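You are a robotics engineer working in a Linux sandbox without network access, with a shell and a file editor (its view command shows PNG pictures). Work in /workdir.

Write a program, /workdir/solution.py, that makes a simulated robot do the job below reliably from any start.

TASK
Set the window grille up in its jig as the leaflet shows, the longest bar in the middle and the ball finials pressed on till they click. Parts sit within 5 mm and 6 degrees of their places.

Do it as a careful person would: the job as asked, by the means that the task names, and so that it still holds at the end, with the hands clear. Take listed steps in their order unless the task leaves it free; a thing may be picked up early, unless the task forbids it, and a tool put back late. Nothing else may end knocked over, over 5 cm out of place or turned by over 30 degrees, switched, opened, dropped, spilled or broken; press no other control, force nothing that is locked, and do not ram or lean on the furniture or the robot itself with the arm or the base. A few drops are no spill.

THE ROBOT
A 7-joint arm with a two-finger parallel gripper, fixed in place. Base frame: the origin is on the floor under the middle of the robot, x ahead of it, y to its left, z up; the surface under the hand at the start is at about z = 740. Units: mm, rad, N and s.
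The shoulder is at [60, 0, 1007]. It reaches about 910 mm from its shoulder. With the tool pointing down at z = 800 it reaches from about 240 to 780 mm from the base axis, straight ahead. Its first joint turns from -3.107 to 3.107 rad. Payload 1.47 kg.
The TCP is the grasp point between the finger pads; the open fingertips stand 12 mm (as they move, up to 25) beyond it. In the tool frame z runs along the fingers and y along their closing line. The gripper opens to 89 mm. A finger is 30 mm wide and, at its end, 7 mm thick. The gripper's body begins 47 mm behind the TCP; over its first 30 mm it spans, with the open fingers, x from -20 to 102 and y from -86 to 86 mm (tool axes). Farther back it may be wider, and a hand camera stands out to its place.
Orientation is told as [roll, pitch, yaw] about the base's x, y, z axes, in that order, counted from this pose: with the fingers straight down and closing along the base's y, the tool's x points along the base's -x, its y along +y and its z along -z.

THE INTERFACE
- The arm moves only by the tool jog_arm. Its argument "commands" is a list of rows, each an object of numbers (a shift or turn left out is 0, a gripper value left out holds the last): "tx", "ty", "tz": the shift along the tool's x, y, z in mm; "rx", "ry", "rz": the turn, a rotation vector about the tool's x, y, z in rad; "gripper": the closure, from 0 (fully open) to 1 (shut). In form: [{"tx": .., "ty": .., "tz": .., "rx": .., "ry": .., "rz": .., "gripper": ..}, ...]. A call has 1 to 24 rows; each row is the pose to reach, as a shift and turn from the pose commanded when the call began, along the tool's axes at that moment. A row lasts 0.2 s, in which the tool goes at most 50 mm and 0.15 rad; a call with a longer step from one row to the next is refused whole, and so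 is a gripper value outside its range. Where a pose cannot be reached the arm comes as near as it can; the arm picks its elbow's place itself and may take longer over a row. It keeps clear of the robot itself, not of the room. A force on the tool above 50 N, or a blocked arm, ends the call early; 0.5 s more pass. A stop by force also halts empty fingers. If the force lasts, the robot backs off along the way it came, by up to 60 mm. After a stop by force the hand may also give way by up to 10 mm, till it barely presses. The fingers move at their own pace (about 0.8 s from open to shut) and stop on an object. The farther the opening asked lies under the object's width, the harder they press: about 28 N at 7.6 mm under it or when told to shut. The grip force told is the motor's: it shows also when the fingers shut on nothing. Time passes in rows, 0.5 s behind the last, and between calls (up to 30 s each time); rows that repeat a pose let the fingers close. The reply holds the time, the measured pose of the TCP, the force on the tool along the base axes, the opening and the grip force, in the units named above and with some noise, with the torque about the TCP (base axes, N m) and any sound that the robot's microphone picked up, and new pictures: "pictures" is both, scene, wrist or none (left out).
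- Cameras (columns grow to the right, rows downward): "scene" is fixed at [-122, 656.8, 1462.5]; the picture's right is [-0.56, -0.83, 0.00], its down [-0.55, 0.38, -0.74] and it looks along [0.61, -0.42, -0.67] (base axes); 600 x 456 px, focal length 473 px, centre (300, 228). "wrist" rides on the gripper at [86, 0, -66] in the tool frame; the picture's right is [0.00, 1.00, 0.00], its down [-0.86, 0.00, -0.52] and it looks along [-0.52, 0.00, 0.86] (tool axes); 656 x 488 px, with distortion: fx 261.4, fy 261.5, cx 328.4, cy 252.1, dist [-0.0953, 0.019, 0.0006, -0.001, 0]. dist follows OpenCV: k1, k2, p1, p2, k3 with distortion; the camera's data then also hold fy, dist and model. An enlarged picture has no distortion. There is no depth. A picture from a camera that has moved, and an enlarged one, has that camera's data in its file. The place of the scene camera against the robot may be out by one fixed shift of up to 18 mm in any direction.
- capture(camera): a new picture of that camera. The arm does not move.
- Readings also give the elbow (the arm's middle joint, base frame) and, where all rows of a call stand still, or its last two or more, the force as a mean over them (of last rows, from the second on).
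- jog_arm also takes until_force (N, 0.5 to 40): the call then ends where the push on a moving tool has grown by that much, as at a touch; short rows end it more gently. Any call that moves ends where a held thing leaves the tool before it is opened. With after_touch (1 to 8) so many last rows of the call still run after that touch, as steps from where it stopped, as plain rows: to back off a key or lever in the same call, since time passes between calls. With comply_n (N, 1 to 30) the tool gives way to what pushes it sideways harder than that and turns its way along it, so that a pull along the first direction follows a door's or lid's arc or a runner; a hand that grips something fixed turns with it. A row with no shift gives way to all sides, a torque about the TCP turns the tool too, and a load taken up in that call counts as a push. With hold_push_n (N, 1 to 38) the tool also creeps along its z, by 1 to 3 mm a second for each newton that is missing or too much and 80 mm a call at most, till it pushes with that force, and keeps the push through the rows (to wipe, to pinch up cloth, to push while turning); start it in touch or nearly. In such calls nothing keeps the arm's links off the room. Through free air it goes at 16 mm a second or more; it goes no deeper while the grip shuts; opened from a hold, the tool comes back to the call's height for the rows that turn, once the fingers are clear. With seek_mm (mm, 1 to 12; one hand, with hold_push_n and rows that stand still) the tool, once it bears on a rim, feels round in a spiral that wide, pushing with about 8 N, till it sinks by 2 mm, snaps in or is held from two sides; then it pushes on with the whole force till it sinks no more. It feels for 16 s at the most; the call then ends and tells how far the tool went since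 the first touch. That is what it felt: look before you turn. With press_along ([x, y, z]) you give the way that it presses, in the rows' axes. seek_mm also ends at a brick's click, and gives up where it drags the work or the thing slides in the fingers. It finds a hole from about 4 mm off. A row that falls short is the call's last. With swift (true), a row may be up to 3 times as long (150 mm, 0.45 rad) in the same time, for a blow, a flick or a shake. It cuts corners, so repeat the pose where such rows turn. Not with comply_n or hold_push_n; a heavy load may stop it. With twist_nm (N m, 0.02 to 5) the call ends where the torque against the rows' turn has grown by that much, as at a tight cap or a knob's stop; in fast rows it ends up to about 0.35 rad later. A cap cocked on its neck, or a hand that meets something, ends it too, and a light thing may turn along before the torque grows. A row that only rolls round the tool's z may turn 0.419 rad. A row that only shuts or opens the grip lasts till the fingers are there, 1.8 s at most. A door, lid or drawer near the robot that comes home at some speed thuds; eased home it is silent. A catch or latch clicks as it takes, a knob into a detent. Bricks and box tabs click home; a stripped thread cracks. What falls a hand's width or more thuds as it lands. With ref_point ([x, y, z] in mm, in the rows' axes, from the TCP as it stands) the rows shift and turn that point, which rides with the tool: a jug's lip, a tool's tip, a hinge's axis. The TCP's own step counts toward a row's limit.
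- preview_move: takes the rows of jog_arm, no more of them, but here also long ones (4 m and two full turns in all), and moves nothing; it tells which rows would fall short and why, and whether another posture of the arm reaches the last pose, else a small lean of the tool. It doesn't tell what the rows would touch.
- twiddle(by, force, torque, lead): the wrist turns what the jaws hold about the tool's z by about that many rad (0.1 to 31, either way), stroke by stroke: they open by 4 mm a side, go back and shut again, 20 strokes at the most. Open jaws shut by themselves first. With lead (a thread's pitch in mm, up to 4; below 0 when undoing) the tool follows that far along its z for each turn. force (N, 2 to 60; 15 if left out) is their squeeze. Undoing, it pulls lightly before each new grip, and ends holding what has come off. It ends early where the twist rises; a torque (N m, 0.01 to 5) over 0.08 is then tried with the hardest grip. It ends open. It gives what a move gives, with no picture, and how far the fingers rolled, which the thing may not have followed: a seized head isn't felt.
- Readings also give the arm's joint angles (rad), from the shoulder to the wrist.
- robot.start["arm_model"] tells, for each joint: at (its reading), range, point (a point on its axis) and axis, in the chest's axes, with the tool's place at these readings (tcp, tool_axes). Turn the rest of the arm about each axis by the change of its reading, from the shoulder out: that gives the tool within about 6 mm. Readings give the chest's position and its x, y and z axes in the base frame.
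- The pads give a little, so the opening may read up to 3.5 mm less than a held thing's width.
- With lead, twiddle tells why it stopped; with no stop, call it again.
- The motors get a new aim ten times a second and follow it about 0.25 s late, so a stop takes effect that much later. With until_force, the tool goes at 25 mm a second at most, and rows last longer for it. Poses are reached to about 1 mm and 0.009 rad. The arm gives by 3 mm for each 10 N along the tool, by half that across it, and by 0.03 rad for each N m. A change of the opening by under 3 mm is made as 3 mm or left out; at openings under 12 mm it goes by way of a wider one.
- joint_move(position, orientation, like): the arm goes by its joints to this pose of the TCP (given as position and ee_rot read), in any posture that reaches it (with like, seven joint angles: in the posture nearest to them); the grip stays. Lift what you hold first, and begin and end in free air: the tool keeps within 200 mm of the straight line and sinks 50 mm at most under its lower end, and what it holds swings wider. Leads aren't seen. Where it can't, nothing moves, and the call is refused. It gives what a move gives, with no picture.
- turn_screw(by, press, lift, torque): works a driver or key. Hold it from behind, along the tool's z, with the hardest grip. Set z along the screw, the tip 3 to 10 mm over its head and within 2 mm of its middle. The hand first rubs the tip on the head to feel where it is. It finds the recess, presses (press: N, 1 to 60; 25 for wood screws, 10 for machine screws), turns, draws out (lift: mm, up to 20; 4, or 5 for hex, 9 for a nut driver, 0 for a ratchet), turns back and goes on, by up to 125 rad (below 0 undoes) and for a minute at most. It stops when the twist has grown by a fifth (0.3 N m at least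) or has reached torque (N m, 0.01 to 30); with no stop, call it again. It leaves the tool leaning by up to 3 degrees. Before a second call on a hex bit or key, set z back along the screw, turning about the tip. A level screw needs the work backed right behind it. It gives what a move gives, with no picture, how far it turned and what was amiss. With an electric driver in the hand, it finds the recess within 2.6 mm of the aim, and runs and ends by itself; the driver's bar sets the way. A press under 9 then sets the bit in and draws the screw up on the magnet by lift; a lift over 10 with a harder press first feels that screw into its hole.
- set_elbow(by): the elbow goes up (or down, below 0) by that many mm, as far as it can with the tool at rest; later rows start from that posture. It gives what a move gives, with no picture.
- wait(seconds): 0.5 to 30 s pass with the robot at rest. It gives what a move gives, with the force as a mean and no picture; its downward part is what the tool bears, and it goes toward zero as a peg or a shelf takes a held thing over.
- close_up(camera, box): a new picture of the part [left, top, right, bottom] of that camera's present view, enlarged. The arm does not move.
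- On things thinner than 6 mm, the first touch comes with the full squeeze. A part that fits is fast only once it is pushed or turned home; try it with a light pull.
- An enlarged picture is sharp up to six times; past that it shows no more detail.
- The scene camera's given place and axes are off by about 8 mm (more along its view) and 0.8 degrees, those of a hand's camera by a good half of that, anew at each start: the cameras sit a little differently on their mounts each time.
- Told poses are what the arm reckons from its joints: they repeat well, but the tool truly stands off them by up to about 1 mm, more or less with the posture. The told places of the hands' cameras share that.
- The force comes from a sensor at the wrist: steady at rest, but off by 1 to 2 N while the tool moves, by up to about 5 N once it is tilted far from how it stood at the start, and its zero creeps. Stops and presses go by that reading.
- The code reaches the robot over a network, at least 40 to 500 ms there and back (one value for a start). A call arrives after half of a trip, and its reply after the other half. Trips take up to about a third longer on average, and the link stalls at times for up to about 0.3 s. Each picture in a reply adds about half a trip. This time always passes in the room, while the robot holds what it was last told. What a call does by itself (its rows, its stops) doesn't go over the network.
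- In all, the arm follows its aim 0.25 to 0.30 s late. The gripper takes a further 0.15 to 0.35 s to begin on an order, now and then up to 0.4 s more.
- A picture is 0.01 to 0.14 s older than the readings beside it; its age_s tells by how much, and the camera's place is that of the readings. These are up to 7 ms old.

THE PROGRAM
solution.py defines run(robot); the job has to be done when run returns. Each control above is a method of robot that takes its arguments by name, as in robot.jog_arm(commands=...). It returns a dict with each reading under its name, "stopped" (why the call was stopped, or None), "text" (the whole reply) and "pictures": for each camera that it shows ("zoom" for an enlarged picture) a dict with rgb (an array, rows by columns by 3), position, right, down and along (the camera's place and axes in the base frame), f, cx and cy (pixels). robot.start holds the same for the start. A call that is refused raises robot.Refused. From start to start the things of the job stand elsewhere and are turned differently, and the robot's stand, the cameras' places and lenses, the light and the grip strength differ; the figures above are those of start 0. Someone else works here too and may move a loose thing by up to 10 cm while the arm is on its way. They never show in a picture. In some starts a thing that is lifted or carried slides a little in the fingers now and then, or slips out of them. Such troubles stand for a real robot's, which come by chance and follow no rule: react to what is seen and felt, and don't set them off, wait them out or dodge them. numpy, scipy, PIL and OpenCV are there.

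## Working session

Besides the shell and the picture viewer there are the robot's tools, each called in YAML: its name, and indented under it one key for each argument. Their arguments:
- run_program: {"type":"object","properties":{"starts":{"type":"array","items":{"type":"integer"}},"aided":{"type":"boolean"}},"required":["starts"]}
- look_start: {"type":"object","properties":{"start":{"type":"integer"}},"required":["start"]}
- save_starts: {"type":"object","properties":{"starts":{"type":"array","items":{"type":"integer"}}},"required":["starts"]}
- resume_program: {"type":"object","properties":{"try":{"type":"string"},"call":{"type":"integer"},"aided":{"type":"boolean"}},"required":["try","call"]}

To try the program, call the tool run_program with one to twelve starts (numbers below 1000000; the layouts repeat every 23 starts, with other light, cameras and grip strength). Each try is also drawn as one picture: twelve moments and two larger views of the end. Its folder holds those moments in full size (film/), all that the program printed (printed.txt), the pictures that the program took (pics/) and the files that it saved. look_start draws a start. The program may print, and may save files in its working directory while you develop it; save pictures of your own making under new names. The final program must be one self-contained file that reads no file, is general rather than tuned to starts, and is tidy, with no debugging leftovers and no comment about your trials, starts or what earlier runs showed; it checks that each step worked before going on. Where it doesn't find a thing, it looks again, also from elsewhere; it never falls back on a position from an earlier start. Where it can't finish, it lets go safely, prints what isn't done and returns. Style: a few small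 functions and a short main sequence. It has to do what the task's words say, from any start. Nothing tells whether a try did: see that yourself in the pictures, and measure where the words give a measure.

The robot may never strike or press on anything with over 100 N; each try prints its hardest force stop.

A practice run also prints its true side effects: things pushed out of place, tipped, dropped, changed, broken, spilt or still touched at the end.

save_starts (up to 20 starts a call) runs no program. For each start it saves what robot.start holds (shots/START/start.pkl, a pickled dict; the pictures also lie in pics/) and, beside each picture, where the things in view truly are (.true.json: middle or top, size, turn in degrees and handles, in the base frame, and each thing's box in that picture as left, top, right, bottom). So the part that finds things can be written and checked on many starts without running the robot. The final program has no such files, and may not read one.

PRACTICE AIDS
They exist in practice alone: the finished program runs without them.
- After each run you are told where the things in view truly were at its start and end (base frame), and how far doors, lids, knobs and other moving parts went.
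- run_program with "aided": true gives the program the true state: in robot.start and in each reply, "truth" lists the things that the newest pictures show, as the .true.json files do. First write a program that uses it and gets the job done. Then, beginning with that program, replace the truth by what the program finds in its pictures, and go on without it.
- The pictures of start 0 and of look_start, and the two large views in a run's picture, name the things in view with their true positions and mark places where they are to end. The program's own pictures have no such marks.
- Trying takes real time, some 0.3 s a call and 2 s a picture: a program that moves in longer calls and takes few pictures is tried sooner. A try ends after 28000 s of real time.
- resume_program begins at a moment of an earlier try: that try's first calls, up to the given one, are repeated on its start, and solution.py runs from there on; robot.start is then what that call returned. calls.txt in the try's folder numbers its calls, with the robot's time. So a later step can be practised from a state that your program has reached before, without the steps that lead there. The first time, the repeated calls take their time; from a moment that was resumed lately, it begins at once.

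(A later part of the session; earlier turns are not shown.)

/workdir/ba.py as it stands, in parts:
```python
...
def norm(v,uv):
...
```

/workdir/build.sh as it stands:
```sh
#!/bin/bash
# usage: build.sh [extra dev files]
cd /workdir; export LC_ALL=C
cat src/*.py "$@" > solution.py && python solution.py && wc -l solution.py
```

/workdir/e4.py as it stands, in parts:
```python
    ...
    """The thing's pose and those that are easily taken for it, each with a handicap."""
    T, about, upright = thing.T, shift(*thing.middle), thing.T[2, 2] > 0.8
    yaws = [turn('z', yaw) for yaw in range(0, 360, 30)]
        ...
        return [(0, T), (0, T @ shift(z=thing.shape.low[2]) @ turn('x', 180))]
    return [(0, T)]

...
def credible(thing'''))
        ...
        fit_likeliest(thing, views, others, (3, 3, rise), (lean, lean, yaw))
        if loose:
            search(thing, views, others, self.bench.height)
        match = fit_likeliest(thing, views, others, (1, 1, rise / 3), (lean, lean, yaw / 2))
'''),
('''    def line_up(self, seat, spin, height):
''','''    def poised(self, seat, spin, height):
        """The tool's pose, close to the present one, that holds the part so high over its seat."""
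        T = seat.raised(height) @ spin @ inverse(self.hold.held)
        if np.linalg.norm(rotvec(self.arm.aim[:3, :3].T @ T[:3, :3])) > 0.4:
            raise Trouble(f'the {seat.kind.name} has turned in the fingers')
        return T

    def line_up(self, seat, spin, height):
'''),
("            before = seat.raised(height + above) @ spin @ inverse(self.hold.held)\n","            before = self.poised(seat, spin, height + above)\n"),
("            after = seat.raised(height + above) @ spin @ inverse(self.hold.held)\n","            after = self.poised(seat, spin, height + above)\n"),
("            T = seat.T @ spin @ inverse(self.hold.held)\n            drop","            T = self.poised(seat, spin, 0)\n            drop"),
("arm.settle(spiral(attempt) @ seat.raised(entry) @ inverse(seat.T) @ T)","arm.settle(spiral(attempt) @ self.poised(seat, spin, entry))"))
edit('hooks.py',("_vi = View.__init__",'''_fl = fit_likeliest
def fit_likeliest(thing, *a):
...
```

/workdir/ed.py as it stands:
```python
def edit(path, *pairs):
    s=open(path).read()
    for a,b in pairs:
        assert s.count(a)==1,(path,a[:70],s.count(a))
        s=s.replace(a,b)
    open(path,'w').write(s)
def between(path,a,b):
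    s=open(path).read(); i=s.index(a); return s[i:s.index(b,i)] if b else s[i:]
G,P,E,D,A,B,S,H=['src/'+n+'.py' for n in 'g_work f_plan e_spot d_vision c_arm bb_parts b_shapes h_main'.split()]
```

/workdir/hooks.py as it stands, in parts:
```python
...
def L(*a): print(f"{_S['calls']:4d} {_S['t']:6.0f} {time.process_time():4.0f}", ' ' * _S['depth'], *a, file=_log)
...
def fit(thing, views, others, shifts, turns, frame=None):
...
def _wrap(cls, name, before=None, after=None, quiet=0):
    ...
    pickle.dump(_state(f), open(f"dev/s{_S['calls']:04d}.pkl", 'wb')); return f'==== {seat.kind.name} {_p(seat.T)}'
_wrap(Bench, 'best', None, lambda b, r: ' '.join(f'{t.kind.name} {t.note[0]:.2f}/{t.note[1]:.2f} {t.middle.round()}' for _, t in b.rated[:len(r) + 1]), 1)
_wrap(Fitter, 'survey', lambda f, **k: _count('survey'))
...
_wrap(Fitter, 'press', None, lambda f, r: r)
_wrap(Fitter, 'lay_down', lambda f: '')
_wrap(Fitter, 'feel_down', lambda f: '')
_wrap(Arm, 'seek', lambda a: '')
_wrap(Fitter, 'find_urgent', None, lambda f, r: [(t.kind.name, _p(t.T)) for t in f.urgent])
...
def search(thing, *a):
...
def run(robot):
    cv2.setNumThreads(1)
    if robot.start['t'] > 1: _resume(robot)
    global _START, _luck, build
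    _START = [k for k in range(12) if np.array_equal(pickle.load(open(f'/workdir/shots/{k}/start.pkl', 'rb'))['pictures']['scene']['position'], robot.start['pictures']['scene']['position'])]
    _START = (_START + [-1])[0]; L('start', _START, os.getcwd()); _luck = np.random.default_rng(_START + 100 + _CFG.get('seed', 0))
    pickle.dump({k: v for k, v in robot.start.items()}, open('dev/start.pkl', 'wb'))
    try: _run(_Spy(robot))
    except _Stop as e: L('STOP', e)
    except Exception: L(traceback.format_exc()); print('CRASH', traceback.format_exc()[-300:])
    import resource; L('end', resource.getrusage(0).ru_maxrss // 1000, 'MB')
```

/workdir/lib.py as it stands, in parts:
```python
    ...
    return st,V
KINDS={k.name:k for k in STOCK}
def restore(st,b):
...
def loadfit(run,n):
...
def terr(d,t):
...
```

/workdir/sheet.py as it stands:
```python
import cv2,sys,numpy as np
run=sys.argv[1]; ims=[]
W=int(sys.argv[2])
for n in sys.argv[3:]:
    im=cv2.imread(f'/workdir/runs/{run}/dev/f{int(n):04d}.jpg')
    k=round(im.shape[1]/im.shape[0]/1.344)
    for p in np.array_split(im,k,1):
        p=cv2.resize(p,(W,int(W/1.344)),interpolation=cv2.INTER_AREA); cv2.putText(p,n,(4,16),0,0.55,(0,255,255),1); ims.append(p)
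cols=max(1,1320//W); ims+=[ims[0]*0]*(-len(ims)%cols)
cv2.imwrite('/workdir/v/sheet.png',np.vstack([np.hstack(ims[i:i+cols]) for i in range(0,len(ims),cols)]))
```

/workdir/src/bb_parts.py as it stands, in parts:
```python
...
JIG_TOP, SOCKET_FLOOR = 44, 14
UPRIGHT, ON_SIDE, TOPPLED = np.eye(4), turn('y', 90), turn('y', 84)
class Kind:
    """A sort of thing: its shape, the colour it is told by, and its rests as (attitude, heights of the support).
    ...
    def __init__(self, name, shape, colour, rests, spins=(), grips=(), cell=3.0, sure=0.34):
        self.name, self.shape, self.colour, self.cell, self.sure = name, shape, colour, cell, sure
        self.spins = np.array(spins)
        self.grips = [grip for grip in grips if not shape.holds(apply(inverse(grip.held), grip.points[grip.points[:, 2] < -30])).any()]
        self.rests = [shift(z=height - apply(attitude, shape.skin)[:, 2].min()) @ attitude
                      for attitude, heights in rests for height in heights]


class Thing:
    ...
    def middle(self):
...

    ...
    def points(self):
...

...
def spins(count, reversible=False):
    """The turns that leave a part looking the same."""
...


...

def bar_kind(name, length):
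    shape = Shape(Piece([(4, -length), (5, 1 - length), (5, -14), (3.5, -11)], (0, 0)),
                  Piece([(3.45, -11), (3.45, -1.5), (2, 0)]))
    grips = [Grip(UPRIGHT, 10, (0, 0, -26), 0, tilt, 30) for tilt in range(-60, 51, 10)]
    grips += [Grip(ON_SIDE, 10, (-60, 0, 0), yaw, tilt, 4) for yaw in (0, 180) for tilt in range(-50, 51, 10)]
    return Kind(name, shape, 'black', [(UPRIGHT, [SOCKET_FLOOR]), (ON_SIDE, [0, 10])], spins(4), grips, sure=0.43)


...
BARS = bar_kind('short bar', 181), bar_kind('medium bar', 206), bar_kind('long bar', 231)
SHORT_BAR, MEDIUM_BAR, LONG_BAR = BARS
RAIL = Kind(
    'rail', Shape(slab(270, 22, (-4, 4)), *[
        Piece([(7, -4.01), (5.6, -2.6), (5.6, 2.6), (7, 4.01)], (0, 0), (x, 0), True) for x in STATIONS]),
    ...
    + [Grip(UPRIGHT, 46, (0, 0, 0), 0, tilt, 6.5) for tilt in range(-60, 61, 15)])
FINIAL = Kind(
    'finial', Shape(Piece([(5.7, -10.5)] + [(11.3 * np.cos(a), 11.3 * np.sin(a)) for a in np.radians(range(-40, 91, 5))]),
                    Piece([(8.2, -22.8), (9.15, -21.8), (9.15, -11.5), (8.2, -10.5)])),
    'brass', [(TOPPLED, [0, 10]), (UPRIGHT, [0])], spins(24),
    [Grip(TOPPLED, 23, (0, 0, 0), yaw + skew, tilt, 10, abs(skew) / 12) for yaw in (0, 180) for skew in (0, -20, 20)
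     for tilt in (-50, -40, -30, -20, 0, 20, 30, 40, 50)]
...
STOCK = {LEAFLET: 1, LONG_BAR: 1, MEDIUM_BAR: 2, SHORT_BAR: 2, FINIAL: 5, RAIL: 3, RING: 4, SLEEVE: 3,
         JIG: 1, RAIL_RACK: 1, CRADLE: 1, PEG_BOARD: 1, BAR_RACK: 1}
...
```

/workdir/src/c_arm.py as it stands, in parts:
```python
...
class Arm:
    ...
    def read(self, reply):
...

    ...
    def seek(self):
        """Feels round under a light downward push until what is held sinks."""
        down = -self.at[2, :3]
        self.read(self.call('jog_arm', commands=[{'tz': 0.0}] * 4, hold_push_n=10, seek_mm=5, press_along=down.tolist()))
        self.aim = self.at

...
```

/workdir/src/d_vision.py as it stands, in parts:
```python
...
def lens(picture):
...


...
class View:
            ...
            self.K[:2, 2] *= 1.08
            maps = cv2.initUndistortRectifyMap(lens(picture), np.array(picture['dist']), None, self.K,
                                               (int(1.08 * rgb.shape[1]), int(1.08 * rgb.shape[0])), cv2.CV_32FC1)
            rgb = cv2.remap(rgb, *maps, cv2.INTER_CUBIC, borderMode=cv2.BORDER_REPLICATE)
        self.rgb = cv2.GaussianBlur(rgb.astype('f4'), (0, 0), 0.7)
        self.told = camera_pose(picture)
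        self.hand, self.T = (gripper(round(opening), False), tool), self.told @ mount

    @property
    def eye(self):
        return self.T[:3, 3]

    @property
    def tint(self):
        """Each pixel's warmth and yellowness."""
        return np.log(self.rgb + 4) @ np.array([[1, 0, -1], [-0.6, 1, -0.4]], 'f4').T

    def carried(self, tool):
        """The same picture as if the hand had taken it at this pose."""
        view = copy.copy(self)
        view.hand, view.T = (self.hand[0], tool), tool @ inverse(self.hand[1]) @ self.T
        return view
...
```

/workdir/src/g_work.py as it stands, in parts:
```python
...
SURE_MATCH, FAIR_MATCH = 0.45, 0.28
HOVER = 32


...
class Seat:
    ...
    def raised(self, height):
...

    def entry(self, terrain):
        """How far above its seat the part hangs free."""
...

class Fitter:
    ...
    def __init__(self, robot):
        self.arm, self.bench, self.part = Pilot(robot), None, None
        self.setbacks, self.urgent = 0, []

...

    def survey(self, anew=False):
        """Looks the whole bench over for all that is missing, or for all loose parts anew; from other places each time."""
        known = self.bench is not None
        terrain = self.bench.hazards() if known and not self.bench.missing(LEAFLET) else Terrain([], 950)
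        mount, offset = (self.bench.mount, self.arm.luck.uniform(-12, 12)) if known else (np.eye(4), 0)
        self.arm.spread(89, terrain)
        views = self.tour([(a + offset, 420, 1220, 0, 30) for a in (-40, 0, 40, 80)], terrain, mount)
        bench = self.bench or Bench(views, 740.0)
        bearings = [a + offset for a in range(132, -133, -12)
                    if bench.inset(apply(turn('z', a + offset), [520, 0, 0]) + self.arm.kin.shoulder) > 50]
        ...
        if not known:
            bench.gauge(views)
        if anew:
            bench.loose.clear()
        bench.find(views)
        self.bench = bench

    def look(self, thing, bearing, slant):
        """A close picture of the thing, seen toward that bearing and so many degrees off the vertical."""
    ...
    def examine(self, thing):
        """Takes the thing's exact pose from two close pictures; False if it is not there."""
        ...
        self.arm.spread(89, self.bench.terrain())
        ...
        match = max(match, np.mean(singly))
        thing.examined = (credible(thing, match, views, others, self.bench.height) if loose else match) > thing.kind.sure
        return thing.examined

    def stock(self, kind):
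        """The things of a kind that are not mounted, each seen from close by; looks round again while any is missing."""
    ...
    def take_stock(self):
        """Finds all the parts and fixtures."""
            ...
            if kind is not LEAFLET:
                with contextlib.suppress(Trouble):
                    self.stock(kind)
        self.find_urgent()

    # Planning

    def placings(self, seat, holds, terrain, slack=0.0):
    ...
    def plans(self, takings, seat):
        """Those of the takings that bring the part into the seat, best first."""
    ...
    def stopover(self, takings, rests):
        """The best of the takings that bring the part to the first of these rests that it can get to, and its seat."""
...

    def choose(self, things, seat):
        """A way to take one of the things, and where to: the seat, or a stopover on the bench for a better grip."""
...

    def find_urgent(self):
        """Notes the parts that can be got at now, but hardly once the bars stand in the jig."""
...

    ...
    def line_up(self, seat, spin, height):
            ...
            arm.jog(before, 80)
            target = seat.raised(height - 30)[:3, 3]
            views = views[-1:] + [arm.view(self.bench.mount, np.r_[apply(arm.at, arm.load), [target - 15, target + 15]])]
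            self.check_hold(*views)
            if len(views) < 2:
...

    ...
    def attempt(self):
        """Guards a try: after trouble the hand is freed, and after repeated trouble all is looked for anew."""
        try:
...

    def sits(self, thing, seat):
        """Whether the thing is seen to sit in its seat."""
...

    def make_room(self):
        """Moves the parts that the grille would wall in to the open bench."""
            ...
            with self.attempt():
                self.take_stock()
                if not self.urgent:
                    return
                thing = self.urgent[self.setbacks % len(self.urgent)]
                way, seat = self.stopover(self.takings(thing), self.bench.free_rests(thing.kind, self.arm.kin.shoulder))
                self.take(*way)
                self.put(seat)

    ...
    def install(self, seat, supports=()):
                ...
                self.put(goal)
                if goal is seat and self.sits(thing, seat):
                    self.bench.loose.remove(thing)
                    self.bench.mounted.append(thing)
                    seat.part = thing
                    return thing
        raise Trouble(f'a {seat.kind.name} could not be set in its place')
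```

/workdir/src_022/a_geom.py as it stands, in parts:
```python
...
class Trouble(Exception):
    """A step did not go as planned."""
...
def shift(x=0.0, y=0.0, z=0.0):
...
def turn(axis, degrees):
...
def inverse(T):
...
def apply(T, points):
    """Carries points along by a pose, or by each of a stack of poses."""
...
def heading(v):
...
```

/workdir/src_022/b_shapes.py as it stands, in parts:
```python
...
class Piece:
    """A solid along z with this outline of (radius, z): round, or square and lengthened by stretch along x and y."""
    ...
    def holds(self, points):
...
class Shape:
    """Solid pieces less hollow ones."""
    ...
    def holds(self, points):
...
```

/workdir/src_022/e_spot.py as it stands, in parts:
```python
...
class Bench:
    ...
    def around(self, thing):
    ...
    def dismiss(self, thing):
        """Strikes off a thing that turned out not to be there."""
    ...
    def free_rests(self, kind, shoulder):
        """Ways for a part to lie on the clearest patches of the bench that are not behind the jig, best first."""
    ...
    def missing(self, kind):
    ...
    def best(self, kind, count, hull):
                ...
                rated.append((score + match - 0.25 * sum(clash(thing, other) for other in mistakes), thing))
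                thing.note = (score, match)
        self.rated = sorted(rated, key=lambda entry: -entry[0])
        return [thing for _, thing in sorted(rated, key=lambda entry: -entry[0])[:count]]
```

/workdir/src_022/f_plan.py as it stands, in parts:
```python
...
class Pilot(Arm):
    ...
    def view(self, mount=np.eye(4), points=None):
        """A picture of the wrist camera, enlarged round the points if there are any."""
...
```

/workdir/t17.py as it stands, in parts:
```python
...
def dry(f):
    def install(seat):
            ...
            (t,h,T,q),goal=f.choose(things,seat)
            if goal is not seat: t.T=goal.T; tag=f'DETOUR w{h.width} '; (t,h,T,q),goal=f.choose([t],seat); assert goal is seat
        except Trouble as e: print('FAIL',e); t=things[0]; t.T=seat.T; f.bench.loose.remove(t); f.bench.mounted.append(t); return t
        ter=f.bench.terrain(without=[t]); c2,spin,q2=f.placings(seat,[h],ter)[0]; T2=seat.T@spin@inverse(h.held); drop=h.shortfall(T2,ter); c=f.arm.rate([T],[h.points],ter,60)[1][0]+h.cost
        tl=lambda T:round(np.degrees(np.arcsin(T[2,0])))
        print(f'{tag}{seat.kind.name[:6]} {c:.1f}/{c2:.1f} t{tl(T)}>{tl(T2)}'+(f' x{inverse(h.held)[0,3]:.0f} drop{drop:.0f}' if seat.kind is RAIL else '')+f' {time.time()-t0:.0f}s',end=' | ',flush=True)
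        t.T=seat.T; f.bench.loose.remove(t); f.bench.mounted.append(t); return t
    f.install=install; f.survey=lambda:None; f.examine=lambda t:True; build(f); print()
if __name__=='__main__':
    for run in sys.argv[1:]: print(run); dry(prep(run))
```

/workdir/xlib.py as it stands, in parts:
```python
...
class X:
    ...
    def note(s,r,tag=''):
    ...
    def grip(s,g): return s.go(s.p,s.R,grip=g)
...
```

```bash
cd /workdir; export OMP_NUM_THREADS=1; grep -l 'lookalike .* bar' runs/*/dev/log.txt; cat > t48.py <<'E'
from lib import *
import re
def part(kind,a,b):
    s=copy.copy(kind.shape); s.edges=tuple(e[(e[:,2]>=a)&(e[:,2]<=b)] for e in kind.shape.edges); return s
def run(r,ns):
  for n in ns:
    d=loadfit(r,n); t=Thing(KINDS[d['kind']],d['T']); out=[]; low=t.shape.low[2]
    for flip in (np.eye(4),shift(z=low-11)@turn('x',180)):
      for slide in (0,-11,11):
        T=t.T@shift(z=slide)@flip; o=[]
        for a,b in ((-15,0),(low,low+3)):
            g=Thing(t.kind,T); g.shape=part(t.kind,a,b); o.append(fit(g,d['V'],d['O'],(.5,.5,1.5),(.05,.05,.05),T))
        out.append('%2.0f/%2.0f'%(o[0]*100,o[1]*100))
    e=terr(d,t)
    print(r[4:],n,d['kind'],'up' if t.T[2,2]>.8 else '  ',*out,' m%.2f'%d['m'],None if e is None else np.linalg.norm(e).round())
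run('024_start4',(93,101,124,138,163,188,199,212,98,209,229,90,196))
for r in ('023_start10','023_start3','023_start11','023_start2','024_start10','021_start4','021_start7'):
    ns=[int(m[1]) for m in re.finditer(r'fit#(\d+) \w+ bar m=.*\n.*examine -> ',open(f'runs/{r}/dev/log.txt').read())]
    run(r,[n for n in ns if loadfit(r,n)['T'][2,2]<.8][:6])
E
python t48.py
```

```text
runs/024_start10/dev/log.txt
runs/024_start4/dev/log.txt
start4 93 short bar    26/66 27/29  9/26 52/61 20/27 29/11  m0.64 12.0
start4 101 short bar    25/38 21/25  6/13 42/43 13/14 26/ 7  m0.50 13.0
start4 124 short bar    10/57  9/ 8 31/19 30/18 11/19 29/22  m0.55 117.0
start4 138 short bar    36/25 25/25 15/25 23/27 35/23 24/25  m0.59 405.0
start4 163 short bar    38/27 24/26 16/27 22/29 37/23 22/23  m0.59 406.0
start4 188 short bar    34/27 23/25 15/25 23/31 36/23 22/23  m0.58 406.0
start4 199 short bar    26/68 22/29  0/26 50/38 21/24 28/ 0  m0.67 14.0
start4 212 medium bar    33/73 26/ 5 16/27 37/29  8/23 36/27  m0.61 1.0
start4 98 short bar up 63/ 0 19/ 0 20/68  0/29  0/19 67/17  m0.73 176.0
start4 209 medium bar up 52/ 0 21/ 0 20/ 0  0/29  0/22  0/19  m0.70 1.0
start4 229 long bar up 62/ 0 23/ 0 19/ 0  0/31  0/25  0/17  m0.73 1.0
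start4 90 short bar    12/13 10/ 9 14/28  6/22 13/23 10/23  m0.35 394.0
start4 196 short bar    10/19 10/23  7/21 13/18 13/15 14/15  m0.29 249.0
start10 92 short bar    49/51 26/ 7 16/23 33/51  6/23 26/23  m0.75 2.0
start10 97 short bar    34/ 0 29/29  5/ 0 43/70 22/25  0/ 5  m0.72 11.0
start10 116 medium bar    13/33 13/14 16/28 15/29  7/28 25/28  m0.41 273.0
start10 119 medium bar    10/32 15/12 24/21 19/20 12/18 16/19  m0.30 264.0
start10 122 medium bar    16/19 15/17 20/16 10/20 12/15 12/18  m0.32 249.0
start10 125 medium bar    14/34 13/23 15/32 15/29  6/27 26/29  m0.41 273.0
start4 30 short bar    24/12 19/14 18/11 13/15 13/13 13/30  m0.29 582.0
start4 149 short bar    25/26 18/27 17/26 11/31 10/20 12/30  m0.39 585.0
start4 298 short bar    15/17  9/18 15/20 12/18 10/13 11/21  m0.33 219.0
start4 300 short bar    13/21 10/23 11/19 12/15 14/14 13/14  m0.26 215.0
start7 264 short bar    22/ 0 23/ 0 19/ 0 14/28 14/29 12/26  m0.38 564.0
start7 266 short bar    15/ 0 14/ 0 17/ 0 21/23 14/17 22/18  m0.36 555.0
start7 268 short bar    21/ 0 17/32 19/ 0 16/30 19/23 24/28  m0.42 571.0
```

```bash
cd /workdir; export OMP_NUM_THREADS=1; python an.py 024_start11 | cut -c1-1800; grep -n 'examine -> True' -B1 runs/024_start11/dev/log.txt | grep fit# | tail -4 | cut -c1-160; cat t38.py
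```

```text
## 024_start11
364 find_urgent -> [('finial', '[12.1 -91.5 10.4]')] | 395 find_urgent -> [('finial', '[12.3 -91.9 9.9]')] | 411 DROP finial way [354.3 -12.2 200.7] | 412 finial ~ jog_arm None heard: thud z 940.9 F [0.8, -0.1, -0.7] op 59.1 | 414 TROUBLE in put dropped for a test | 418 survey | 663 DROP sleeve way [134.2 3.6 307.3] | 664 sleeve ~ jog_arm None heard: thud z 1047.2 F [0.4, -0.2, -0.9] op 45.5 | 666 TROUBLE in put dropped for a test | 670 survey | 814 survey | 873 reject fit#142 sleeve m=0.20 d=[-0. -0. REAL | 873 survey | 933 reject fit#145 sleeve m=0.19 d=[0. -0.1 REAL | 933 survey | 997 survey | 1061 survey | 1125 survey | 1173 TROUBLE in install a sleeve could not be set in its place | 1173 end 563 MB t=1995 cpu=366
220- 727   1290  255    fit#125 sleeve m=0.45 d=[-0. -0.  0.] r=[ 0. -0.  0.] e=[ 1.1  0.1 -0.4] tilt 74
281- 988   1711  309    fit#148 sleeve m=0.44 d=[0. 0. 0.] r=[ 0. -0.  0.] e=[ 1.1  0.3 -0.6] tilt 74
299-1052   1813  329    fit#151 sleeve m=0.45 d=[-0. -0.  0.] r=[ 0. -0.  0.] e=[ 1.1  0.3 -0.6] tilt 74
317-1116   1916  349    fit#154 sleeve m=0.45 d=[ 0. -0.  0.] r=[ 0. -0.  0.] e=[ 1.   0.3 -0.5] tilt 74
from lib import *
import os
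rng=np.random.default_rng(0)
def states(run,kindname):
    out=[]
    for l in open(f'runs/{run}/dev/log.txt'):
        if '==== '+kindname in l: out.append(int(l.split()[0]))
    return out
def sample(f,kind):
    b=f.bench; jig=[t for t in b.fixtures if t.kind is JIG][0]; src=[t for t in b.loose if t.kind is kind]
    while True:
        u=rng.choice([0,1,rng.random()],p=[.4,.25,.35]); 
        p=(1-u)*src[rng.integers(len(src))].place+u*apply(jig.T,[rng.uniform(-116,116),0,0])+rng.normal(0,35+30*u,3)
        for R in ([kind.rests[0],kind.rests[1]] if kind is FINIAL else kind.rests[2:]):
            t=Thing(kind,shift(p[0],p[1],b.height)@turn('z',rng.uniform(0,360))@R)
            ter=b.terrain() if not hasattr(f,'ter') else f.ter; f.ter=ter
            d=ter.depths(t.points)[:,0].max()
            under=ter.levels[ter.cells(t.middle[None])][0,0]-b.height
            if d<1.0 and abs(under-0.6-(t.foot[2]-b.height))<2 and b.inset(t.middle)>20: return t
tot={}
for run in sys.argv[1:]:
  for kind in (FINIAL,RING):
    f=dry(run,states(run,kind.name)[0]); jig=[t for t in f.bench.fixtures if t.kind is JIG][0]; bad=[]
    sgn=np.sign(jig.T[:3,1]@(jig.place-f.arm.kin.shoulder)); t0=time.time(); N=60
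    for i in range(N):
        t=sample(f,kind); f.bench.loose.append(t)
        if not f.takings(t):
            free=bool(f.takings(t,without=[o for o in f.bench.loose]))
            r=apply(inverse(jig.T),t.middle)*[1,sgn,1]; bad.append(f"{r.round().astype(int)}{'L' if free else ''}")
        f.bench.loose.remove(t)
    print(run,kind.name,len(bad),'/',N,f'{(time.time()-t0)/N:.2f}s',*bad)
```

```bash
cd /workdir; python sheet.py 024_start11 440 148
```

```text
(no output)
```

View /workdir/v/sheet.png

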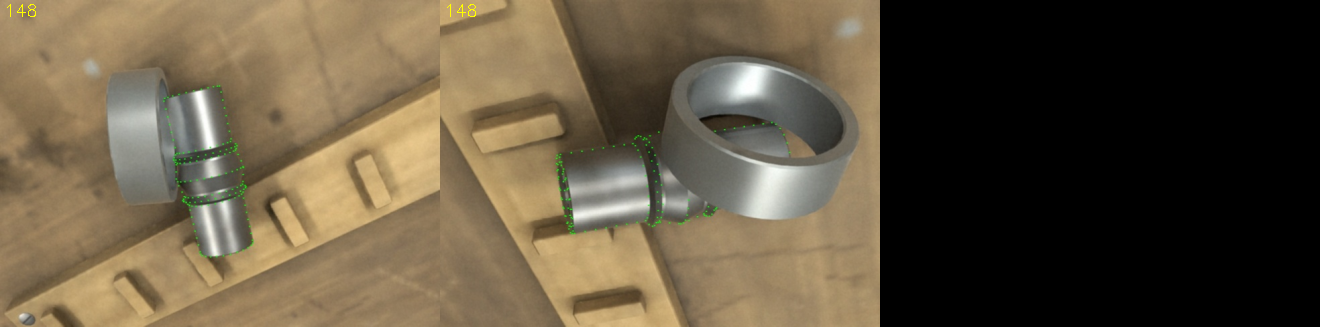

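```bash
cd /workdir; export OMP_NUM_THREADS=1; cp -r src src_024; cat > e7.py <<'E'
from ed import *
edit(B,("""def bar_kind(name, length):
    shape = Shape(Piece([(4, -length), (5, 1 - length), (5, -14), (3.5, -11)], (0, 0)),
                  Piece([(3.45, -11), (3.45, -1.5), (2, 0)]))
""","""def bar_shape(length):
    return Shape(Piece([(4, -length), (5, 1 - length), (5, -14), (3.5, -11)], (0, 0)),
                 Piece([(3.45, -11), (3.45, -1.5), (2, 0)]))


def bar_kind(name, length):
"""),
("return Kind(name, shape, 'black', [(UPRIGHT, [SOCKET_FLOOR]), (ON_SIDE, [0, 10])], spins(4), grips, sure=0.43)",
 "return Kind(name, bar_shape(length), 'black', [(UPRIGHT, [SOCKET_FLOOR]), (ON_SIDE, [0, 10])], spins(4), grips,\n                sure=0.43)"),
("SHORT_BAR, MEDIUM_BAR, LONG_BAR = BARS\n","SHORT_BAR, MEDIUM_BAR, LONG_BAR = BARS\nTENON = Kind('tenon', bar_shape(15.5), 'steel', [])\n"))
E
cat > t49.py <<'E'
from lib import *
import re
def tenon(L):
    return Kind('t',Shape(Piece([(5,-L),(5,-14),(3.5,-11)],(0,0)),Piece([(3.45,-11),(3.45,-1.5),(2,0)])),'steel',[])
K=[tenon(14.2),tenon(18)]
res=[]
for r in sorted(glob.glob('runs/02[234]*')):
    r=r[5:]
    ns=[int(m[1]) for m in re.finditer(r'fit#(\d+) \w+ bar m=.*\n.*examine -> True',open(f'runs/{r}/dev/log.txt').read())]
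    for n in ns[:7]:
        d=loadfit(r,n); t=Thing(KINDS[d['kind']],d['T'])
        if t.T[2,2]<.8: continue
        res.append([fit(Thing(k,t.T@shift(z=dz)),d['V'],d['O'],(.5,.5,1.5),(.05,.05,.05)) for k in K for dz in (0,-25,25)])
res=np.array(res); print(len(res)); print(np.percentile(res,[0,5,50,95,100],axis=0).round(2))
E
python t49.py
```

```text
78
[[0.38 0.09 0.08 0.38 0.12 0.09]
 [0.44 0.13 0.09 0.42 0.14 0.1 ]
 [0.56 0.16 0.16 0.55 0.18 0.15]
 [0.65 0.21 0.25 0.64 0.22 0.24]
 [0.71 0.23 0.27 0.67 0.24 0.28]]
```

```bash
cd /workdir; export OMP_NUM_THREADS=1; cat > e7.py <<'E'
from ed import *
edit(B,("""def bar_kind(name, length):
    shape = Shape(Piece([(4, -length), (5, 1 - length), (5, -14), (3.5, -11)], (0, 0)),
                  Piece([(3.45, -11), (3.45, -1.5), (2, 0)]))
""","""def bar_shape(length):
    return Shape(Piece([(4, -length), (5, 1 - length), (5, -14), (3.5, -11)], (0, 0)),
                 Piece([(3.45, -11), (3.45, -1.5), (2, 0)]))


def bar_kind(name, length):
"""),
("    return Kind(name, shape, 'black', [(UPRIGHT, [SOCKET_FLOOR]), (ON_SIDE, [0, 10])], spins(4), grips, sure=0.43)",
 "    rests = [(UPRIGHT, [SOCKET_FLOOR]), (ON_SIDE, [0, 10])]\n    return Kind(name, bar_shape(length), 'black', rests, spins(4), grips, sure=0.43)"),
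("SHORT_BAR, MEDIUM_BAR, LONG_BAR = BARS\n","SHORT_BAR, MEDIUM_BAR, LONG_BAR = BARS\nTENON = Kind('tenon', bar_shape(15.2), 'steel', [], sure=0.3)\n"),
("""        self.grips = [grip for grip in grips if not shape.holds(apply(inverse(grip.held), grip.points[grip.points[:, 2] < -30])).any()]
""","""        self.grips = [grip for grip in grips
                      if not shape.holds(apply(inverse(grip.held), grip.points[grip.points[:, 2] < -30])).any()]
"""),
("""    @property
    def foot(self):""","""    @property
    def upright(self):
        return self.T[2, 2] > 0.8

    @property
    def foot(self):"""))
edit(D,(between(D,"    T, about, upright = thing.T","    return [(0, T)]"),
"""    T, about = thing.T, shift(*thing.middle)
    yaws = [turn('z', yaw) for yaw in range(0, 360, 30)]
    if thing.kind is FINIAL and thing.upright:
        return [(0.12, T)] + [(0, shift(*thing.place) @ yaw @ TOPPLED) for yaw in yaws]
    if thing.kind is FINIAL:
        return [(0, about @ yaw @ inverse(about) @ T) for yaw in yaws]
    if thing.kind in BARS and thing.upright:
        return [(0, T @ turn('z', yaw)) for yaw in range(0, 90, 15)]
"""))
edit(E,("""                thing.note = (score, match)
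        self.rated = sorted(rated, key=lambda entry: -entry[0])
""",""))
edit(G,("self.setbacks, self.urgent = 0, []","self.setbacks, self.surveys, self.urgent = 0, 0, []"),
('''    def survey(self, anew=False):
        """Looks the whole bench over for all that is missing, or for all loose parts anew; from other places each time."""
        known = self.bench is not None
''','''    def survey(self):
        """Looks the whole bench over for all that is missing, from other places each time."""
        known, self.surveys = self.bench is not None, self.surveys + 1
        if self.surveys > MOST_SURVEYS:
            raise Trouble('looking further is of no use')
'''),
("""        if anew:
            bench.loose.clear()
""",""),
("HOVER = 32\n","HOVER, MOST_SURVEYS = 32, 30\n"),
("""        if loose:
            search(""","""        if loose and not (thing.kind in BARS and thing.upright):
            search("""),
("""        thing.examined = (credible(thing, match, views, others, self.bench.height) if loose else match) > thing.kind.sure
        return thing.examined
""",'''        if loose:
            match = credible(thing, match, views, others, self.bench.height)
        thing.examined = match > thing.kind.sure and (thing.kind not in BARS or self.find_tenon(thing, views))
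        return thing.examined

    def find_tenon(self, bar, views):
        """Whether the bar's tenon is seen where it should be; a lying bar may have it at the other end."""
        ends, outward = [Thing(TENON, bar.T)], heading(bar.place - self.arm.kin.shoulder)
        if not bar.upright:
            ends.append(Thing(TENON, bar.T @ shift(z=bar.shape.low[2] - 11) @ turn('x', 180)))
        matches = []
        for end in ends:
            if not bar.upright:
                views = [self.look(end, outward + side, 20) for side in (-55, 55)]
            play = 1.5 if bar.upright else 5
            matches.append(fit(end, views, self.bench.around(bar), (0.7, 0.7, play), (0.01, 0.01, 0.01), end.T))
        bar.T = ends[np.argmax(matches)].T if len(ends) > 1 else bar.T
        return max(matches) > TENON.sure
'''),
(between(G,"    def choose(self","    def find_urgent"),
'''    def aside(self, thing):
        """A way to take the thing to a clear patch of the bench, and its seat there."""
        return self.stopover(self.takings(thing), self.bench.free_rests(thing.kind, self.arm.kin.shoulder))

    def blocker(self, things):
        """A loose part that keeps the fingers from one of the things."""
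        for thing, other in itertools.product(things, self.bench.loose):
            near = other is not thing and cdist(thing.points, other.points).min() < 40
            if near and self.takings(thing, without=[other]) and self.examine(other):
                return other
        raise Trouble(f'the {things[0].kind.name} cannot be taken hold of')

    def choose(self, things, seat):
        """A way to take a part, and where to: into the seat, else onto the bench for a better grip or for room."""
        things = [thing for thing in things if np.linalg.norm((thing.T - seat.T)[:2, 3]) < 25] or things
        takings = [way for thing in things for way in self.takings(thing)]
        if not takings:
            return self.aside(self.blocker(things))
        if plans := self.plans(takings, seat):
            return plans[0][1:], seat
        rests = self.bench.free_rests(seat.kind, self.arm.kin.shoulder)
        later = self.plans([way for rest in rests[:24] for way in self.takings(rest)], seat)
        return self.stopover(takings, dict.fromkeys([plan[1] for plan in later] + rests))

'''),
("after repeated trouble all is looked for anew","after repeated trouble all is looked at anew"),
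("""                with contextlib.suppress(Trouble):
                    self.survey(anew=True)
""","""                for thing in self.bench.loose:
                    thing.examined = False
                self.take_stock()
"""),
("""                thing = self.urgent[self.setbacks % len(self.urgent)]
                way, seat = self.stopover(self.takings(thing), self.bench.free_rests(thing.kind, self.arm.kin.shoulder))
""","""                way, seat = self.aside(self.urgent[self.setbacks % len(self.urgent)])
"""),
("""    def make_room(self):""",'''    def trace(self, thing, seat):
        """Looks along the way into the seat for a part that has not arrived there."""
        for height in np.arange(0, seat.drop, 15):
            thing.T = seat.raised(height)
            if self.examine(thing):
                return
        self.bench.dismiss(thing)

    def make_room(self):'''),
("""                if goal is seat and self.sits(thing, seat):
                    self.bench.loose.remove(thing)
                    self.bench.mounted.append(thing)
                    seat.part = thing
                    return thing
""","""                if goal is not seat:
                    continue
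                if self.sits(thing, seat):
                    self.bench.loose.remove(thing)
                    self.bench.mounted.append(thing)
                    seat.part = thing
                    return thing
                self.trace(thing, seat)
"""),
("""        self.find_urgent()

    # Planning""","""
    # Planning"""),
("""                self.take_stock()
                if not self.urgent:""","""                self.take_stock()
                self.find_urgent()
                if not self.urgent:"""))
edit('hooks.py',("lambda b, r: ' '.join(f'{t.kind.name} {t.note[0]:.2f}/{t.note[1]:.2f} {t.middle.round()}' for _, t in b.rated[:len(r) + 1])","lambda b, r: ' '.join(f'{t.kind.name} {t.middle.round()}' for t in r)"),
("_wrap(Fitter, 'lay_down', lambda f: '')","_wrap(Fitter, 'lay_down', lambda f: '')\n_wrap(Fitter, 'blocker', lambda f, t: '', lambda f, r: r.kind.name)\n_wrap(Fitter, 'trace', lambda f, t, s: '')"))
E
python e7.py; awk 'length>120{print FILENAME":"FNR": "length}' src/*.py; grep -n 'urgent' src/*.py | cut -c1-150
```

```text
src/bb_parts.py:69: 121
src/bb_parts.py:118: 122
src/c_arm.py:131: 121
src/f_plan.py:164: 123
src/g_work.py:110: 121
src/g_work.py:284: 121
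src/g_work.py:37:        self.setbacks, self.surveys, self.urgent = 0, 0, []
src/g_work.py:169:        plans = [(cost + onward[way[1]] + self.arm.luck.uniform(0, self.setbacks) - 5 * (way[0] in self.urgent), *way)
src/g_work.py:204:    def find_urgent(self):
src/g_work.py:208:        self.urgent = [thing for thing in self.bench.loose if thing not in bars
src/g_work.py:427:                self.find_urgent()
src/g_work.py:428:                if not self.urgent:
src/g_work.py:430:                way, seat = self.aside(self.urgent[self.setbacks % len(self.urgent)])
```

```bash
cd /workdir; export OMP_NUM_THREADS=1; head -1 runs/024_start4/dev/log.txt; ls shots; for x in bb_parts:69 bb_parts:118 c_arm:131 f_plan:164 g_work:110 g_work:284; do sed -n "${x#*:}p" src/${x%:*}.py; done
```

```text
   0      0    1  start 4 /workdir/runs/024_start4
0
1
10
11
2
3
4
5
6
7
8
9
    """A way to take a part that lies in this attitude: the pads close on the anchor and reach at most depth under it."""
    'finial', Shape(Piece([(5.7, -10.5)] + [(11.3 * np.cos(a), 11.3 * np.sin(a)) for a in np.radians(range(-40, 91, 5))]),
        self.read(self.call('jog_arm', commands=[{'tz': 0.0}] * 4, hold_push_n=10, seek_mm=5, press_along=down.tolist()))
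        pixels = cv2.projectPoints(seen, np.zeros(3), np.zeros(3), lens(self.wrist), np.array(self.wrist['dist']))[0][:, 0]
        """The things of a kind that are not mounted, each seen from close by; looks round again while any is missing."""
            views = views[-1:] + [arm.view(self.bench.mount, np.r_[apply(arm.at, arm.load), [target - 15, target + 15]])]
```

```bash
cd /workdir; export OMP_NUM_THREADS=1; cat > e8.py <<'E'
from ed import *
edit(G,("""                    self.stock(kind)

    # Planning""","""                    self.stock(kind)
        self.find_urgent()

    # Planning"""),
("""                self.take_stock()
                self.find_urgent()
""","""                self.take_stock()
"""),
('"""The things of a kind that are not mounted, each seen from close by; looks round again while any is missing."""',
 '"""The unmounted things of a kind, each seen from close by; looks round again while any is missing."""'),
("""            target = seat.raised(height - 30)[:3, 3]
            views = views[-1:] + [arm.view(self.bench.mount, np.r_[apply(arm.at, arm.load), [target - 15, target + 15]])]
""","""            target = seat.raised(height - 30)[:3, 3] + [[-15], [15]]
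            views = views[-1:] + [arm.view(self.bench.mount, np.r_[apply(arm.at, arm.load), target])]
"""))
edit(B,('"""A way to take a part that lies in this attitude: the pads close on the anchor and reach at most depth under it."""',
 '"""A way to take a part lying in this attitude: the pads close on the anchor, at most depth under it."""'),
("""FINIAL = Kind(
    'finial', Shape(Piece([(5.7, -10.5)] + [(11.3 * np.cos(a), 11.3 * np.sin(a)) for a in np.radians(range(-40, 91, 5))]),
                    Piece([(8.2, -22.8), (9.15, -21.8), (9.15, -11.5), (8.2, -10.5)])),
""","""BALL = [(11.3 * np.cos(a), 11.3 * np.sin(a)) for a in np.radians(range(-40, 91, 5))]
FINIAL = Kind(
    'finial', Shape(Piece([(5.7, -10.5)] + BALL), Piece([(8.2, -22.8), (9.15, -21.8), (9.15, -11.5), (8.2, -10.5)])),
"""))
edit(A,("""        down = -self.at[2, :3]
""","""        down = (-self.at[2, :3]).tolist()
"""),("press_along=down.tolist()","press_along=down"))
edit(P,("""        pixels = cv2.projectPoints(seen, np.zeros(3), np.zeros(3), lens(self.wrist), np.array(self.wrist['dist']))[0][:, 0]
""","""        still, distortion = np.zeros(3), np.array(self.wrist['dist'])
        pixels = cv2.projectPoints(seen, still, still, lens(self.wrist), distortion)[0][:, 0]
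"""))
edit('hooks.py',(between('hooks.py',"    _START = [k for k in range(12)","L('start'"),"    _START = int(os.getcwd().split('start')[-1].split('_')[0]); "))
edit('lib.py',("KINDS={k.name:k for k in STOCK}","KINDS={k.name:k for k in [*STOCK,TENON]}"))
E
python e8.py; awk 'length>120{print FILENAME":"FNR": "length}' src/*.py
echo "dict(survey=14, recover=12, maxdrops=3, seed=3, drop={27: dict(bar=0.7), 34: dict(ring=0.4, finial=0.4, sleeve=0.5)})" > dev.cfg; ./build.sh hooks.py; rm -rf runs/*/pics
```

```text
1781 solution.py
```

run_program:
  starts: [12,13,14,15,16]

```text
start 12: the program ran to its end; ended at 2104 s after 1212 calls; force stops 0; side effects: none; picture: runs/025_start12/film.png
truly, at the start (base frame, mm): punched rail middle [764.0, 14.0, 766.0], turned -45.0 degrees; punched rail middle [803.0, 53.0, 766.0], turned -45.0 degrees; punched rail middle [850.0, 98.0, 766.0], turned -48.0 degrees; short square bar middle [443.0, 484.0, 844.0], turned -45.0 degrees; medium square bar middle [341.0, 586.0, 857.0], turned -45.0 degrees; long square bar middle [307.0, 619.0, 869.0], turned -45.0 degrees; medium square bar middle [375.0, 552.0, 857.0], turned -45.0 degrees; short square bar middle [409.0, 518.0, 844.0], turned -45.0 degrees; knuckled sleeve middle [298.0, 419.0, 770.0], turned -1.0 degrees; knuckled sleeve middle [238.0, 581.0, 770.0], turned 109.0 degrees; knuckled sleeve middle [103.0, 389.0, 770.0], turned -35.0 degrees; scroll ring middle [502.0, 392.0, 748.0], turned 88.0 degrees; scroll ring middle [386.0, 463.0, 763.0], turned 67.0 degrees; scroll ring middle [506.0, 175.0, 763.0], turned 160.0 degrees; scroll ring middle [212.0, 297.0, 763.0], turned -116.0 degrees; ball finial middle [412.0, 218.0, 750.0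], turned -163.0 degrees
truly, at the end (base frame, mm): punched rail middle [537.0, 255.0, 788.0], turned -45.0 degrees; punched rail middle [538.0, 254.0, 910.0], turned 135.0 degrees; punched rail middle [538.0, 255.0, 856.0], turned -45.0 degrees; short square bar middle [620.0, 173.0, 844.0], turned -135.0 degrees; medium square bar middle [497.0, 296.0, 857.0], turned -135.0 degrees; long square bar middle [537.0, 254.0, 869.0], turned -45.0 degrees; medium square bar middle [579.0, 213.0, 857.0], turned -135.0 degrees; short square bar middle [456.0, 337.0, 844.0], turned -135.0 degrees; knuckled sleeve middle [619.0, 174.0, 822.0], turned -129.0 degrees; knuckled sleeve middle [455.0, 337.0, 822.0], turned 60.0 degrees; knuckled sleeve middle [538.0, 255.0, 822.0], turned 123.0 degrees; scroll ring middle [477.0, 315.0, 883.0], turned 135.0 degrees; scroll ring middle [559.0, 234.0, 883.0], turned -44.0 degrees; scroll ring middle [517.0, 276.0, 883.0], turned -44.0 degrees; scroll ring middle [599.0, 193.0, 883.0], turned 136.0 degrees; ball finial middle [620.0, 173.0, 941.0], turned -72.0 degrees

start 13: the program ran to its end; ended at 2921 s after 1508 calls; force stops 0; side effects: wg sleeve1 on the floor; picture: runs/025_start13/film.png
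truly, at the start (base frame, mm): punched rail middle [500.0, -480.0, 766.0], turned -90.0 degrees; punched rail middle [544.0, -485.0, 766.0], turned -89.0 degrees; punched rail middle [601.0, -479.0, 766.0], turned -85.0 degrees; short square bar middle [605.0, 79.0, 844.0], turned -90.0 degrees; medium square bar middle [605.0, 223.0, 857.0], turned -90.0 degrees; long square bar middle [605.0, 271.0, 869.0], turned -90.0 degrees; medium square bar middle [605.0, 175.0, 857.0], turned -90.0 degrees; short square bar middle [605.0, 127.0, 844.0], turned -90.0 degrees; knuckled sleeve middle [323.0, 122.0, 770.0], turned -86.0 degrees; knuckled sleeve middle [302.0, -38.0, 770.0], turned -13.0 degrees; knuckled sleeve middle [564.0, 187.0, 770.0], turned -17.0 degrees; scroll ring middle [654.0, 291.0, 763.0], turned 142.0 degrees; scroll ring middle [549.0, 81.0, 763.0], turned -58.0 degrees; scroll ring middle [544.0, 316.0, 763.0], turned 49.0 degrees; scroll ring middle [328.0, 179.0, 763.0], turned 44.0 degrees; ball finial middle [416.0, -136.0, 750.0], turned -70.0 degrees
truly, at the end (base frame, mm): punched rail middle [500.0, -480.0, 766.0], turned -90.0 degrees; punched rail middle [544.0, -485.0, 766.0], turned -89.0 degrees; punched rail middle [510.0, -151.0, 788.0], turned -90.0 degrees; short square bar middle [510.0, -266.0, 845.0], turned 180.0 degrees; medium square bar middle [510.0, -92.0, 857.0], turned -180.0 degrees; long square bar middle [510.0, -150.0, 869.0], turned -90.0 degrees; medium square bar middle [510.0, -208.0, 857.0], turned -180.0 degrees; short square bar middle [510.0, -34.0, 844.0], turned 0.0 degrees; knuckled sleeve middle [510.0, -266.0, 822.0], turned 128.0 degrees; knuckled sleeve middle [510.0, -151.0, 822.0],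 turned -151.0 degrees; scroll ring middle [549.0, 81.0, 763.0], turned -58.0 degrees; scroll ring middle [544.0, 316.0, 763.0], turned 49.0 degrees; scroll ring middle [328.0, 179.0, 763.0], turned 44.0 degrees; ball finial middle [416.0, -136.0, 750.0], turned -70.0 degrees; ball finial middle [359.0, 381.0, 750.0], turned 111.0 degrees; ball finial middle [341.0, -410.0, 750.0], turned 172.0 degrees
Trying again: a move was cut short.
Trying again: no sleeve is to be found.

start 14: the program ran to its end; ended at 2718 s after 1697 calls; force stops 0; side effects: none; picture: runs/025_start14/film.png
truly, at the start (base frame, mm): punched rail middle [450.0, -380.0, 766.0], turned -90.0 degrees; punched rail middle [505.0, -380.0, 766.0], turned -90.0 degrees; punched rail middle [559.0, -381.0, 766.0], turned -91.0 degrees; short square bar middle [555.0, 179.0, 844.0], turned -90.0 degrees; medium square bar middle [555.0, 323.0, 857.0], turned -90.0 degrees; long square bar middle [555.0, 371.0, 869.0], turned -90.0 degrees; medium square bar middle [555.0, 275.0, 857.0], turned -90.0 degrees; short square bar middle [555.0, 227.0, 844.0], turned -90.0 degrees; knuckled sleeve middle [357.0, 21.0, 770.0], turned 166.0 degrees; knuckled sleeve middle [516.0, 119.0, 770.0], turned -117.0 degrees; knuckled sleeve middle [266.0, -28.0, 770.0], turned 48.0 degrees; scroll ring middle [422.0, 149.0, 763.0], turned -17.0 degrees; scroll ring middle [632.0, 109.0, 763.0], turned 123.0 degrees; scroll ring middle [629.0, 346.0, 763.0], turned 111.0 degrees; scroll ring middle [400.0, 437.0, 763.0], turned -100.0 degrees; ball finial middle [364.0, -67.0, 750.0], turned 136.0 degrees
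truly, at the end (base frame, mm): punched rail middle [460.0, -50.0, 788.0], turned 90.0 degrees; punched rail middle [260.0, 441.0, 744.0], turned 90.0 degrees; punched rail middle [559.0, -381.0, 766.0], turned -91.0 degrees; short square bar middle [460.0, -166.0, 844.0], turned 180.0 degrees; medium square bar middle [555.0, 323.0, 857.0], turned -90.0 degrees; long square bar middle [555.0, 371.0, 869.0], turned -90.0 degrees; medium square bar middle [555.0, 275.0, 857.0], turned -90.0 degrees; short square bar middle [536.0, 119.0, 745.0], turned 64.0 degrees; knuckled sleeve middle [357.0, 21.0, 770.0], turned 166.0 degrees; knuckled sleeve middle [536.0, 34.0, 752.0], turned -140.0 degrees; knuckled sleeve middle [266.0, -28.0, 770.0], turned 48.0 degrees; scroll ring middle [422.0, 149.0, 763.0], turned -17.0 degrees; scroll ring middle [632.0, 109.0, 763.0], turned 123.0 degrees; scroll ring middle [629.0, 346.0, 763.0], turned 111.0 degrees; scroll ring middle [400.0, 437.0, 763.0], turned -100.0 degrees; ball finial middle [364.0, -67.0, 750.0], turned 136.0 degrees
Trying again: a move was cut short.
Trying again: no short bar is to be found.
Trying again: the short bar is not where it was.

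start 15: the program ran to its end; ended at 2293 s after 1235 calls; force stops 0; side effects: none; picture: runs/025_start15/film.png
truly, at the start (base frame, mm): punched rail middle [500.0, -330.0, 766.0], turned -90.0 degrees; punched rail middle [555.0, -330.0, 766.0], turned -90.0 degrees; punched rail middle [620.0, -333.0, 766.0], turned -93.0 degrees; short square bar middle [605.0, 229.0, 844.0], turned -90.0 degrees; medium square bar middle [605.0, 373.0, 857.0], turned -90.0 degrees; long square bar middle [605.0, 421.0, 869.0], turned -90.0 degrees; medium square bar middle [605.0, 325.0, 857.0], turned -90.0 degrees; short square bar middle [605.0, 277.0, 844.0], turned -90.0 degrees; knuckled sleeve middle [566.0, 139.0, 770.0], turned 164.0 degrees; knuckled sleeve middle [539.0, 530.0, 770.0], turned -60.0 degrees; knuckled sleeve middle [335.0, 270.0, 770.0], turned 167.0 degrees; scroll ring middle [435.0, 170.0, 748.0], turned -99.0 degrees; scroll ring middle [460.0, 449.0, 763.0], turned 20.0 degrees; scroll ring middle [651.0, 282.0, 763.0], turned -125.0 degrees; scroll ring middle [343.0, 335.0, 763.0], turned 125.0 degrees; ball finial middle [432.0, 110.0, 750.0], turned -14.0 degrees
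truly, at the end (base frame, mm): punched rail middle [510.0, 0.0, 910.0], turned -90.0 degrees; punched rail middle [510.0, 0.0, 856.0], turned 90.0 degrees; punched rail middle [510.0, 0.0, 788.0], turned 90.0 degrees; short square bar middle [510.0, -116.0, 844.0], turned 180.0 degrees; medium square bar middle [510.0, 58.0, 857.0], turned 180.0 degrees; long square bar middle [510.0, 0.0, 870.0], turned -90.0 degrees; medium square bar middle [510.0, -58.0, 857.0], turned -180.0 degrees; short square bar middle [510.0, 116.0, 844.0], turned 180.0 degrees; knuckled sleeve middle [511.0, 115.0, 822.0], turned -156.0 degrees; knuckled sleeve middle [510.0, -1.0, 822.0], turned -121.0 degrees; knuckled sleeve middle [511.0, -116.0, 822.0], turned 99.0 degrees; scroll ring middle [511.0, 86.0, 883.0], turned 90.0 degrees; scroll ring middle [510.0, -86.0, 883.0], turned -90.0 degrees; scroll ring middle [511.0, 28.0, 883.0], turned -90.0 degrees; scroll ring middle [510.0, -29.0, 883.0], turned -89.0 degrees; ball finial middle [510.0, -1.0, 991.0], turned -44.0 degrees

start 16: the program ran to its end; ended at 2804 s after 1621 calls; force stops 0; side effects: none; picture: runs/025_start16/film.png
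truly, at the start (base frame, mm): punched rail middle [595.0, -480.0, 766.0], turned -88.0 degrees; punched rail middle [655.0, -480.0, 766.0], turned -90.0 degrees; punched rail middle [698.0, -484.0, 766.0], turned -91.0 degrees; short square bar middle [705.0, 79.0, 844.0], turned -90.0 degrees; medium square bar middle [705.0, 223.0, 857.0], turned -90.0 degrees; long square bar middle [705.0, 271.0, 869.0], turned -90.0 degrees; medium square bar middle [705.0, 175.0, 857.0], turned -90.0 degrees; short square bar middle [705.0, 127.0, 844.0], turned -90.0 degrees; knuckled sleeve middle [668.0, 236.0, 770.0], turned 121.0 degrees; knuckled sleeve middle [633.0, 121.0, 770.0], turned 48.0 degrees; knuckled sleeve middle [745.0, -218.0, 770.0], turned 88.0 degrees; scroll ring middle [594.0, 316.0, 763.0], turned 65.0 degrees; scroll ring middle [726.0, 30.0, 763.0], turned 166.0 degrees; scroll ring middle [501.0, 120.0, 777.0], turned -124.0 degrees; scroll ring middle [399.0, 58.0, 763.0], turned 141.0 degrees; ball finial middle [442.0, -283.0, 750.0], turned -167.0 degrees
truly, at the end (base frame, mm): punched rail middle [610.0, -151.0, 788.0], turned -90.0 degrees; punched rail middle [610.0, -152.0, 910.0], turned 90.0 degrees; punched rail middle [610.0, -151.0, 856.0], turned 90.0 degrees; short square bar middle [610.0, -267.0, 845.0], turned 180.0 degrees; medium square bar middle [610.0, -94.0, 857.0], turned 0.0 degrees; long square bar middle [610.0, -151.0, 870.0], turned -90.0 degrees; medium square bar middle [610.0, -210.0, 857.0], turned 180.0 degrees; short square bar middle [610.0, -35.0, 845.0], turned 180.0 degrees; knuckled sleeve middle [610.0, -34.0, 822.0], turned 27.0 degrees; knuckled sleeve middle [610.0, -151.0, 822.0], turned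 135.0 degrees; knuckled sleeve middle [610.0, -267.0, 822.0], turned 154.0 degrees; scroll ring middle [611.0, -239.0, 883.0], turned -90.0 degrees; scroll ring middle [609.0, -123.0, 883.0], turned -90.0 degrees; scroll ring middle [611.0, -66.0, 883.0], turned 90.0 degrees; scroll ring middle [609.0, -182.0, 883.0], turned 90.0 degrees; ball finial middle [610.0, -211.0, 966.0], turned -94.0 degrees
Trying again: a move was cut short.
Trying again: the hand was stopped on its way.
Trying again: the fingers missed the ring.
Trying again: the finial has slipped out.
```

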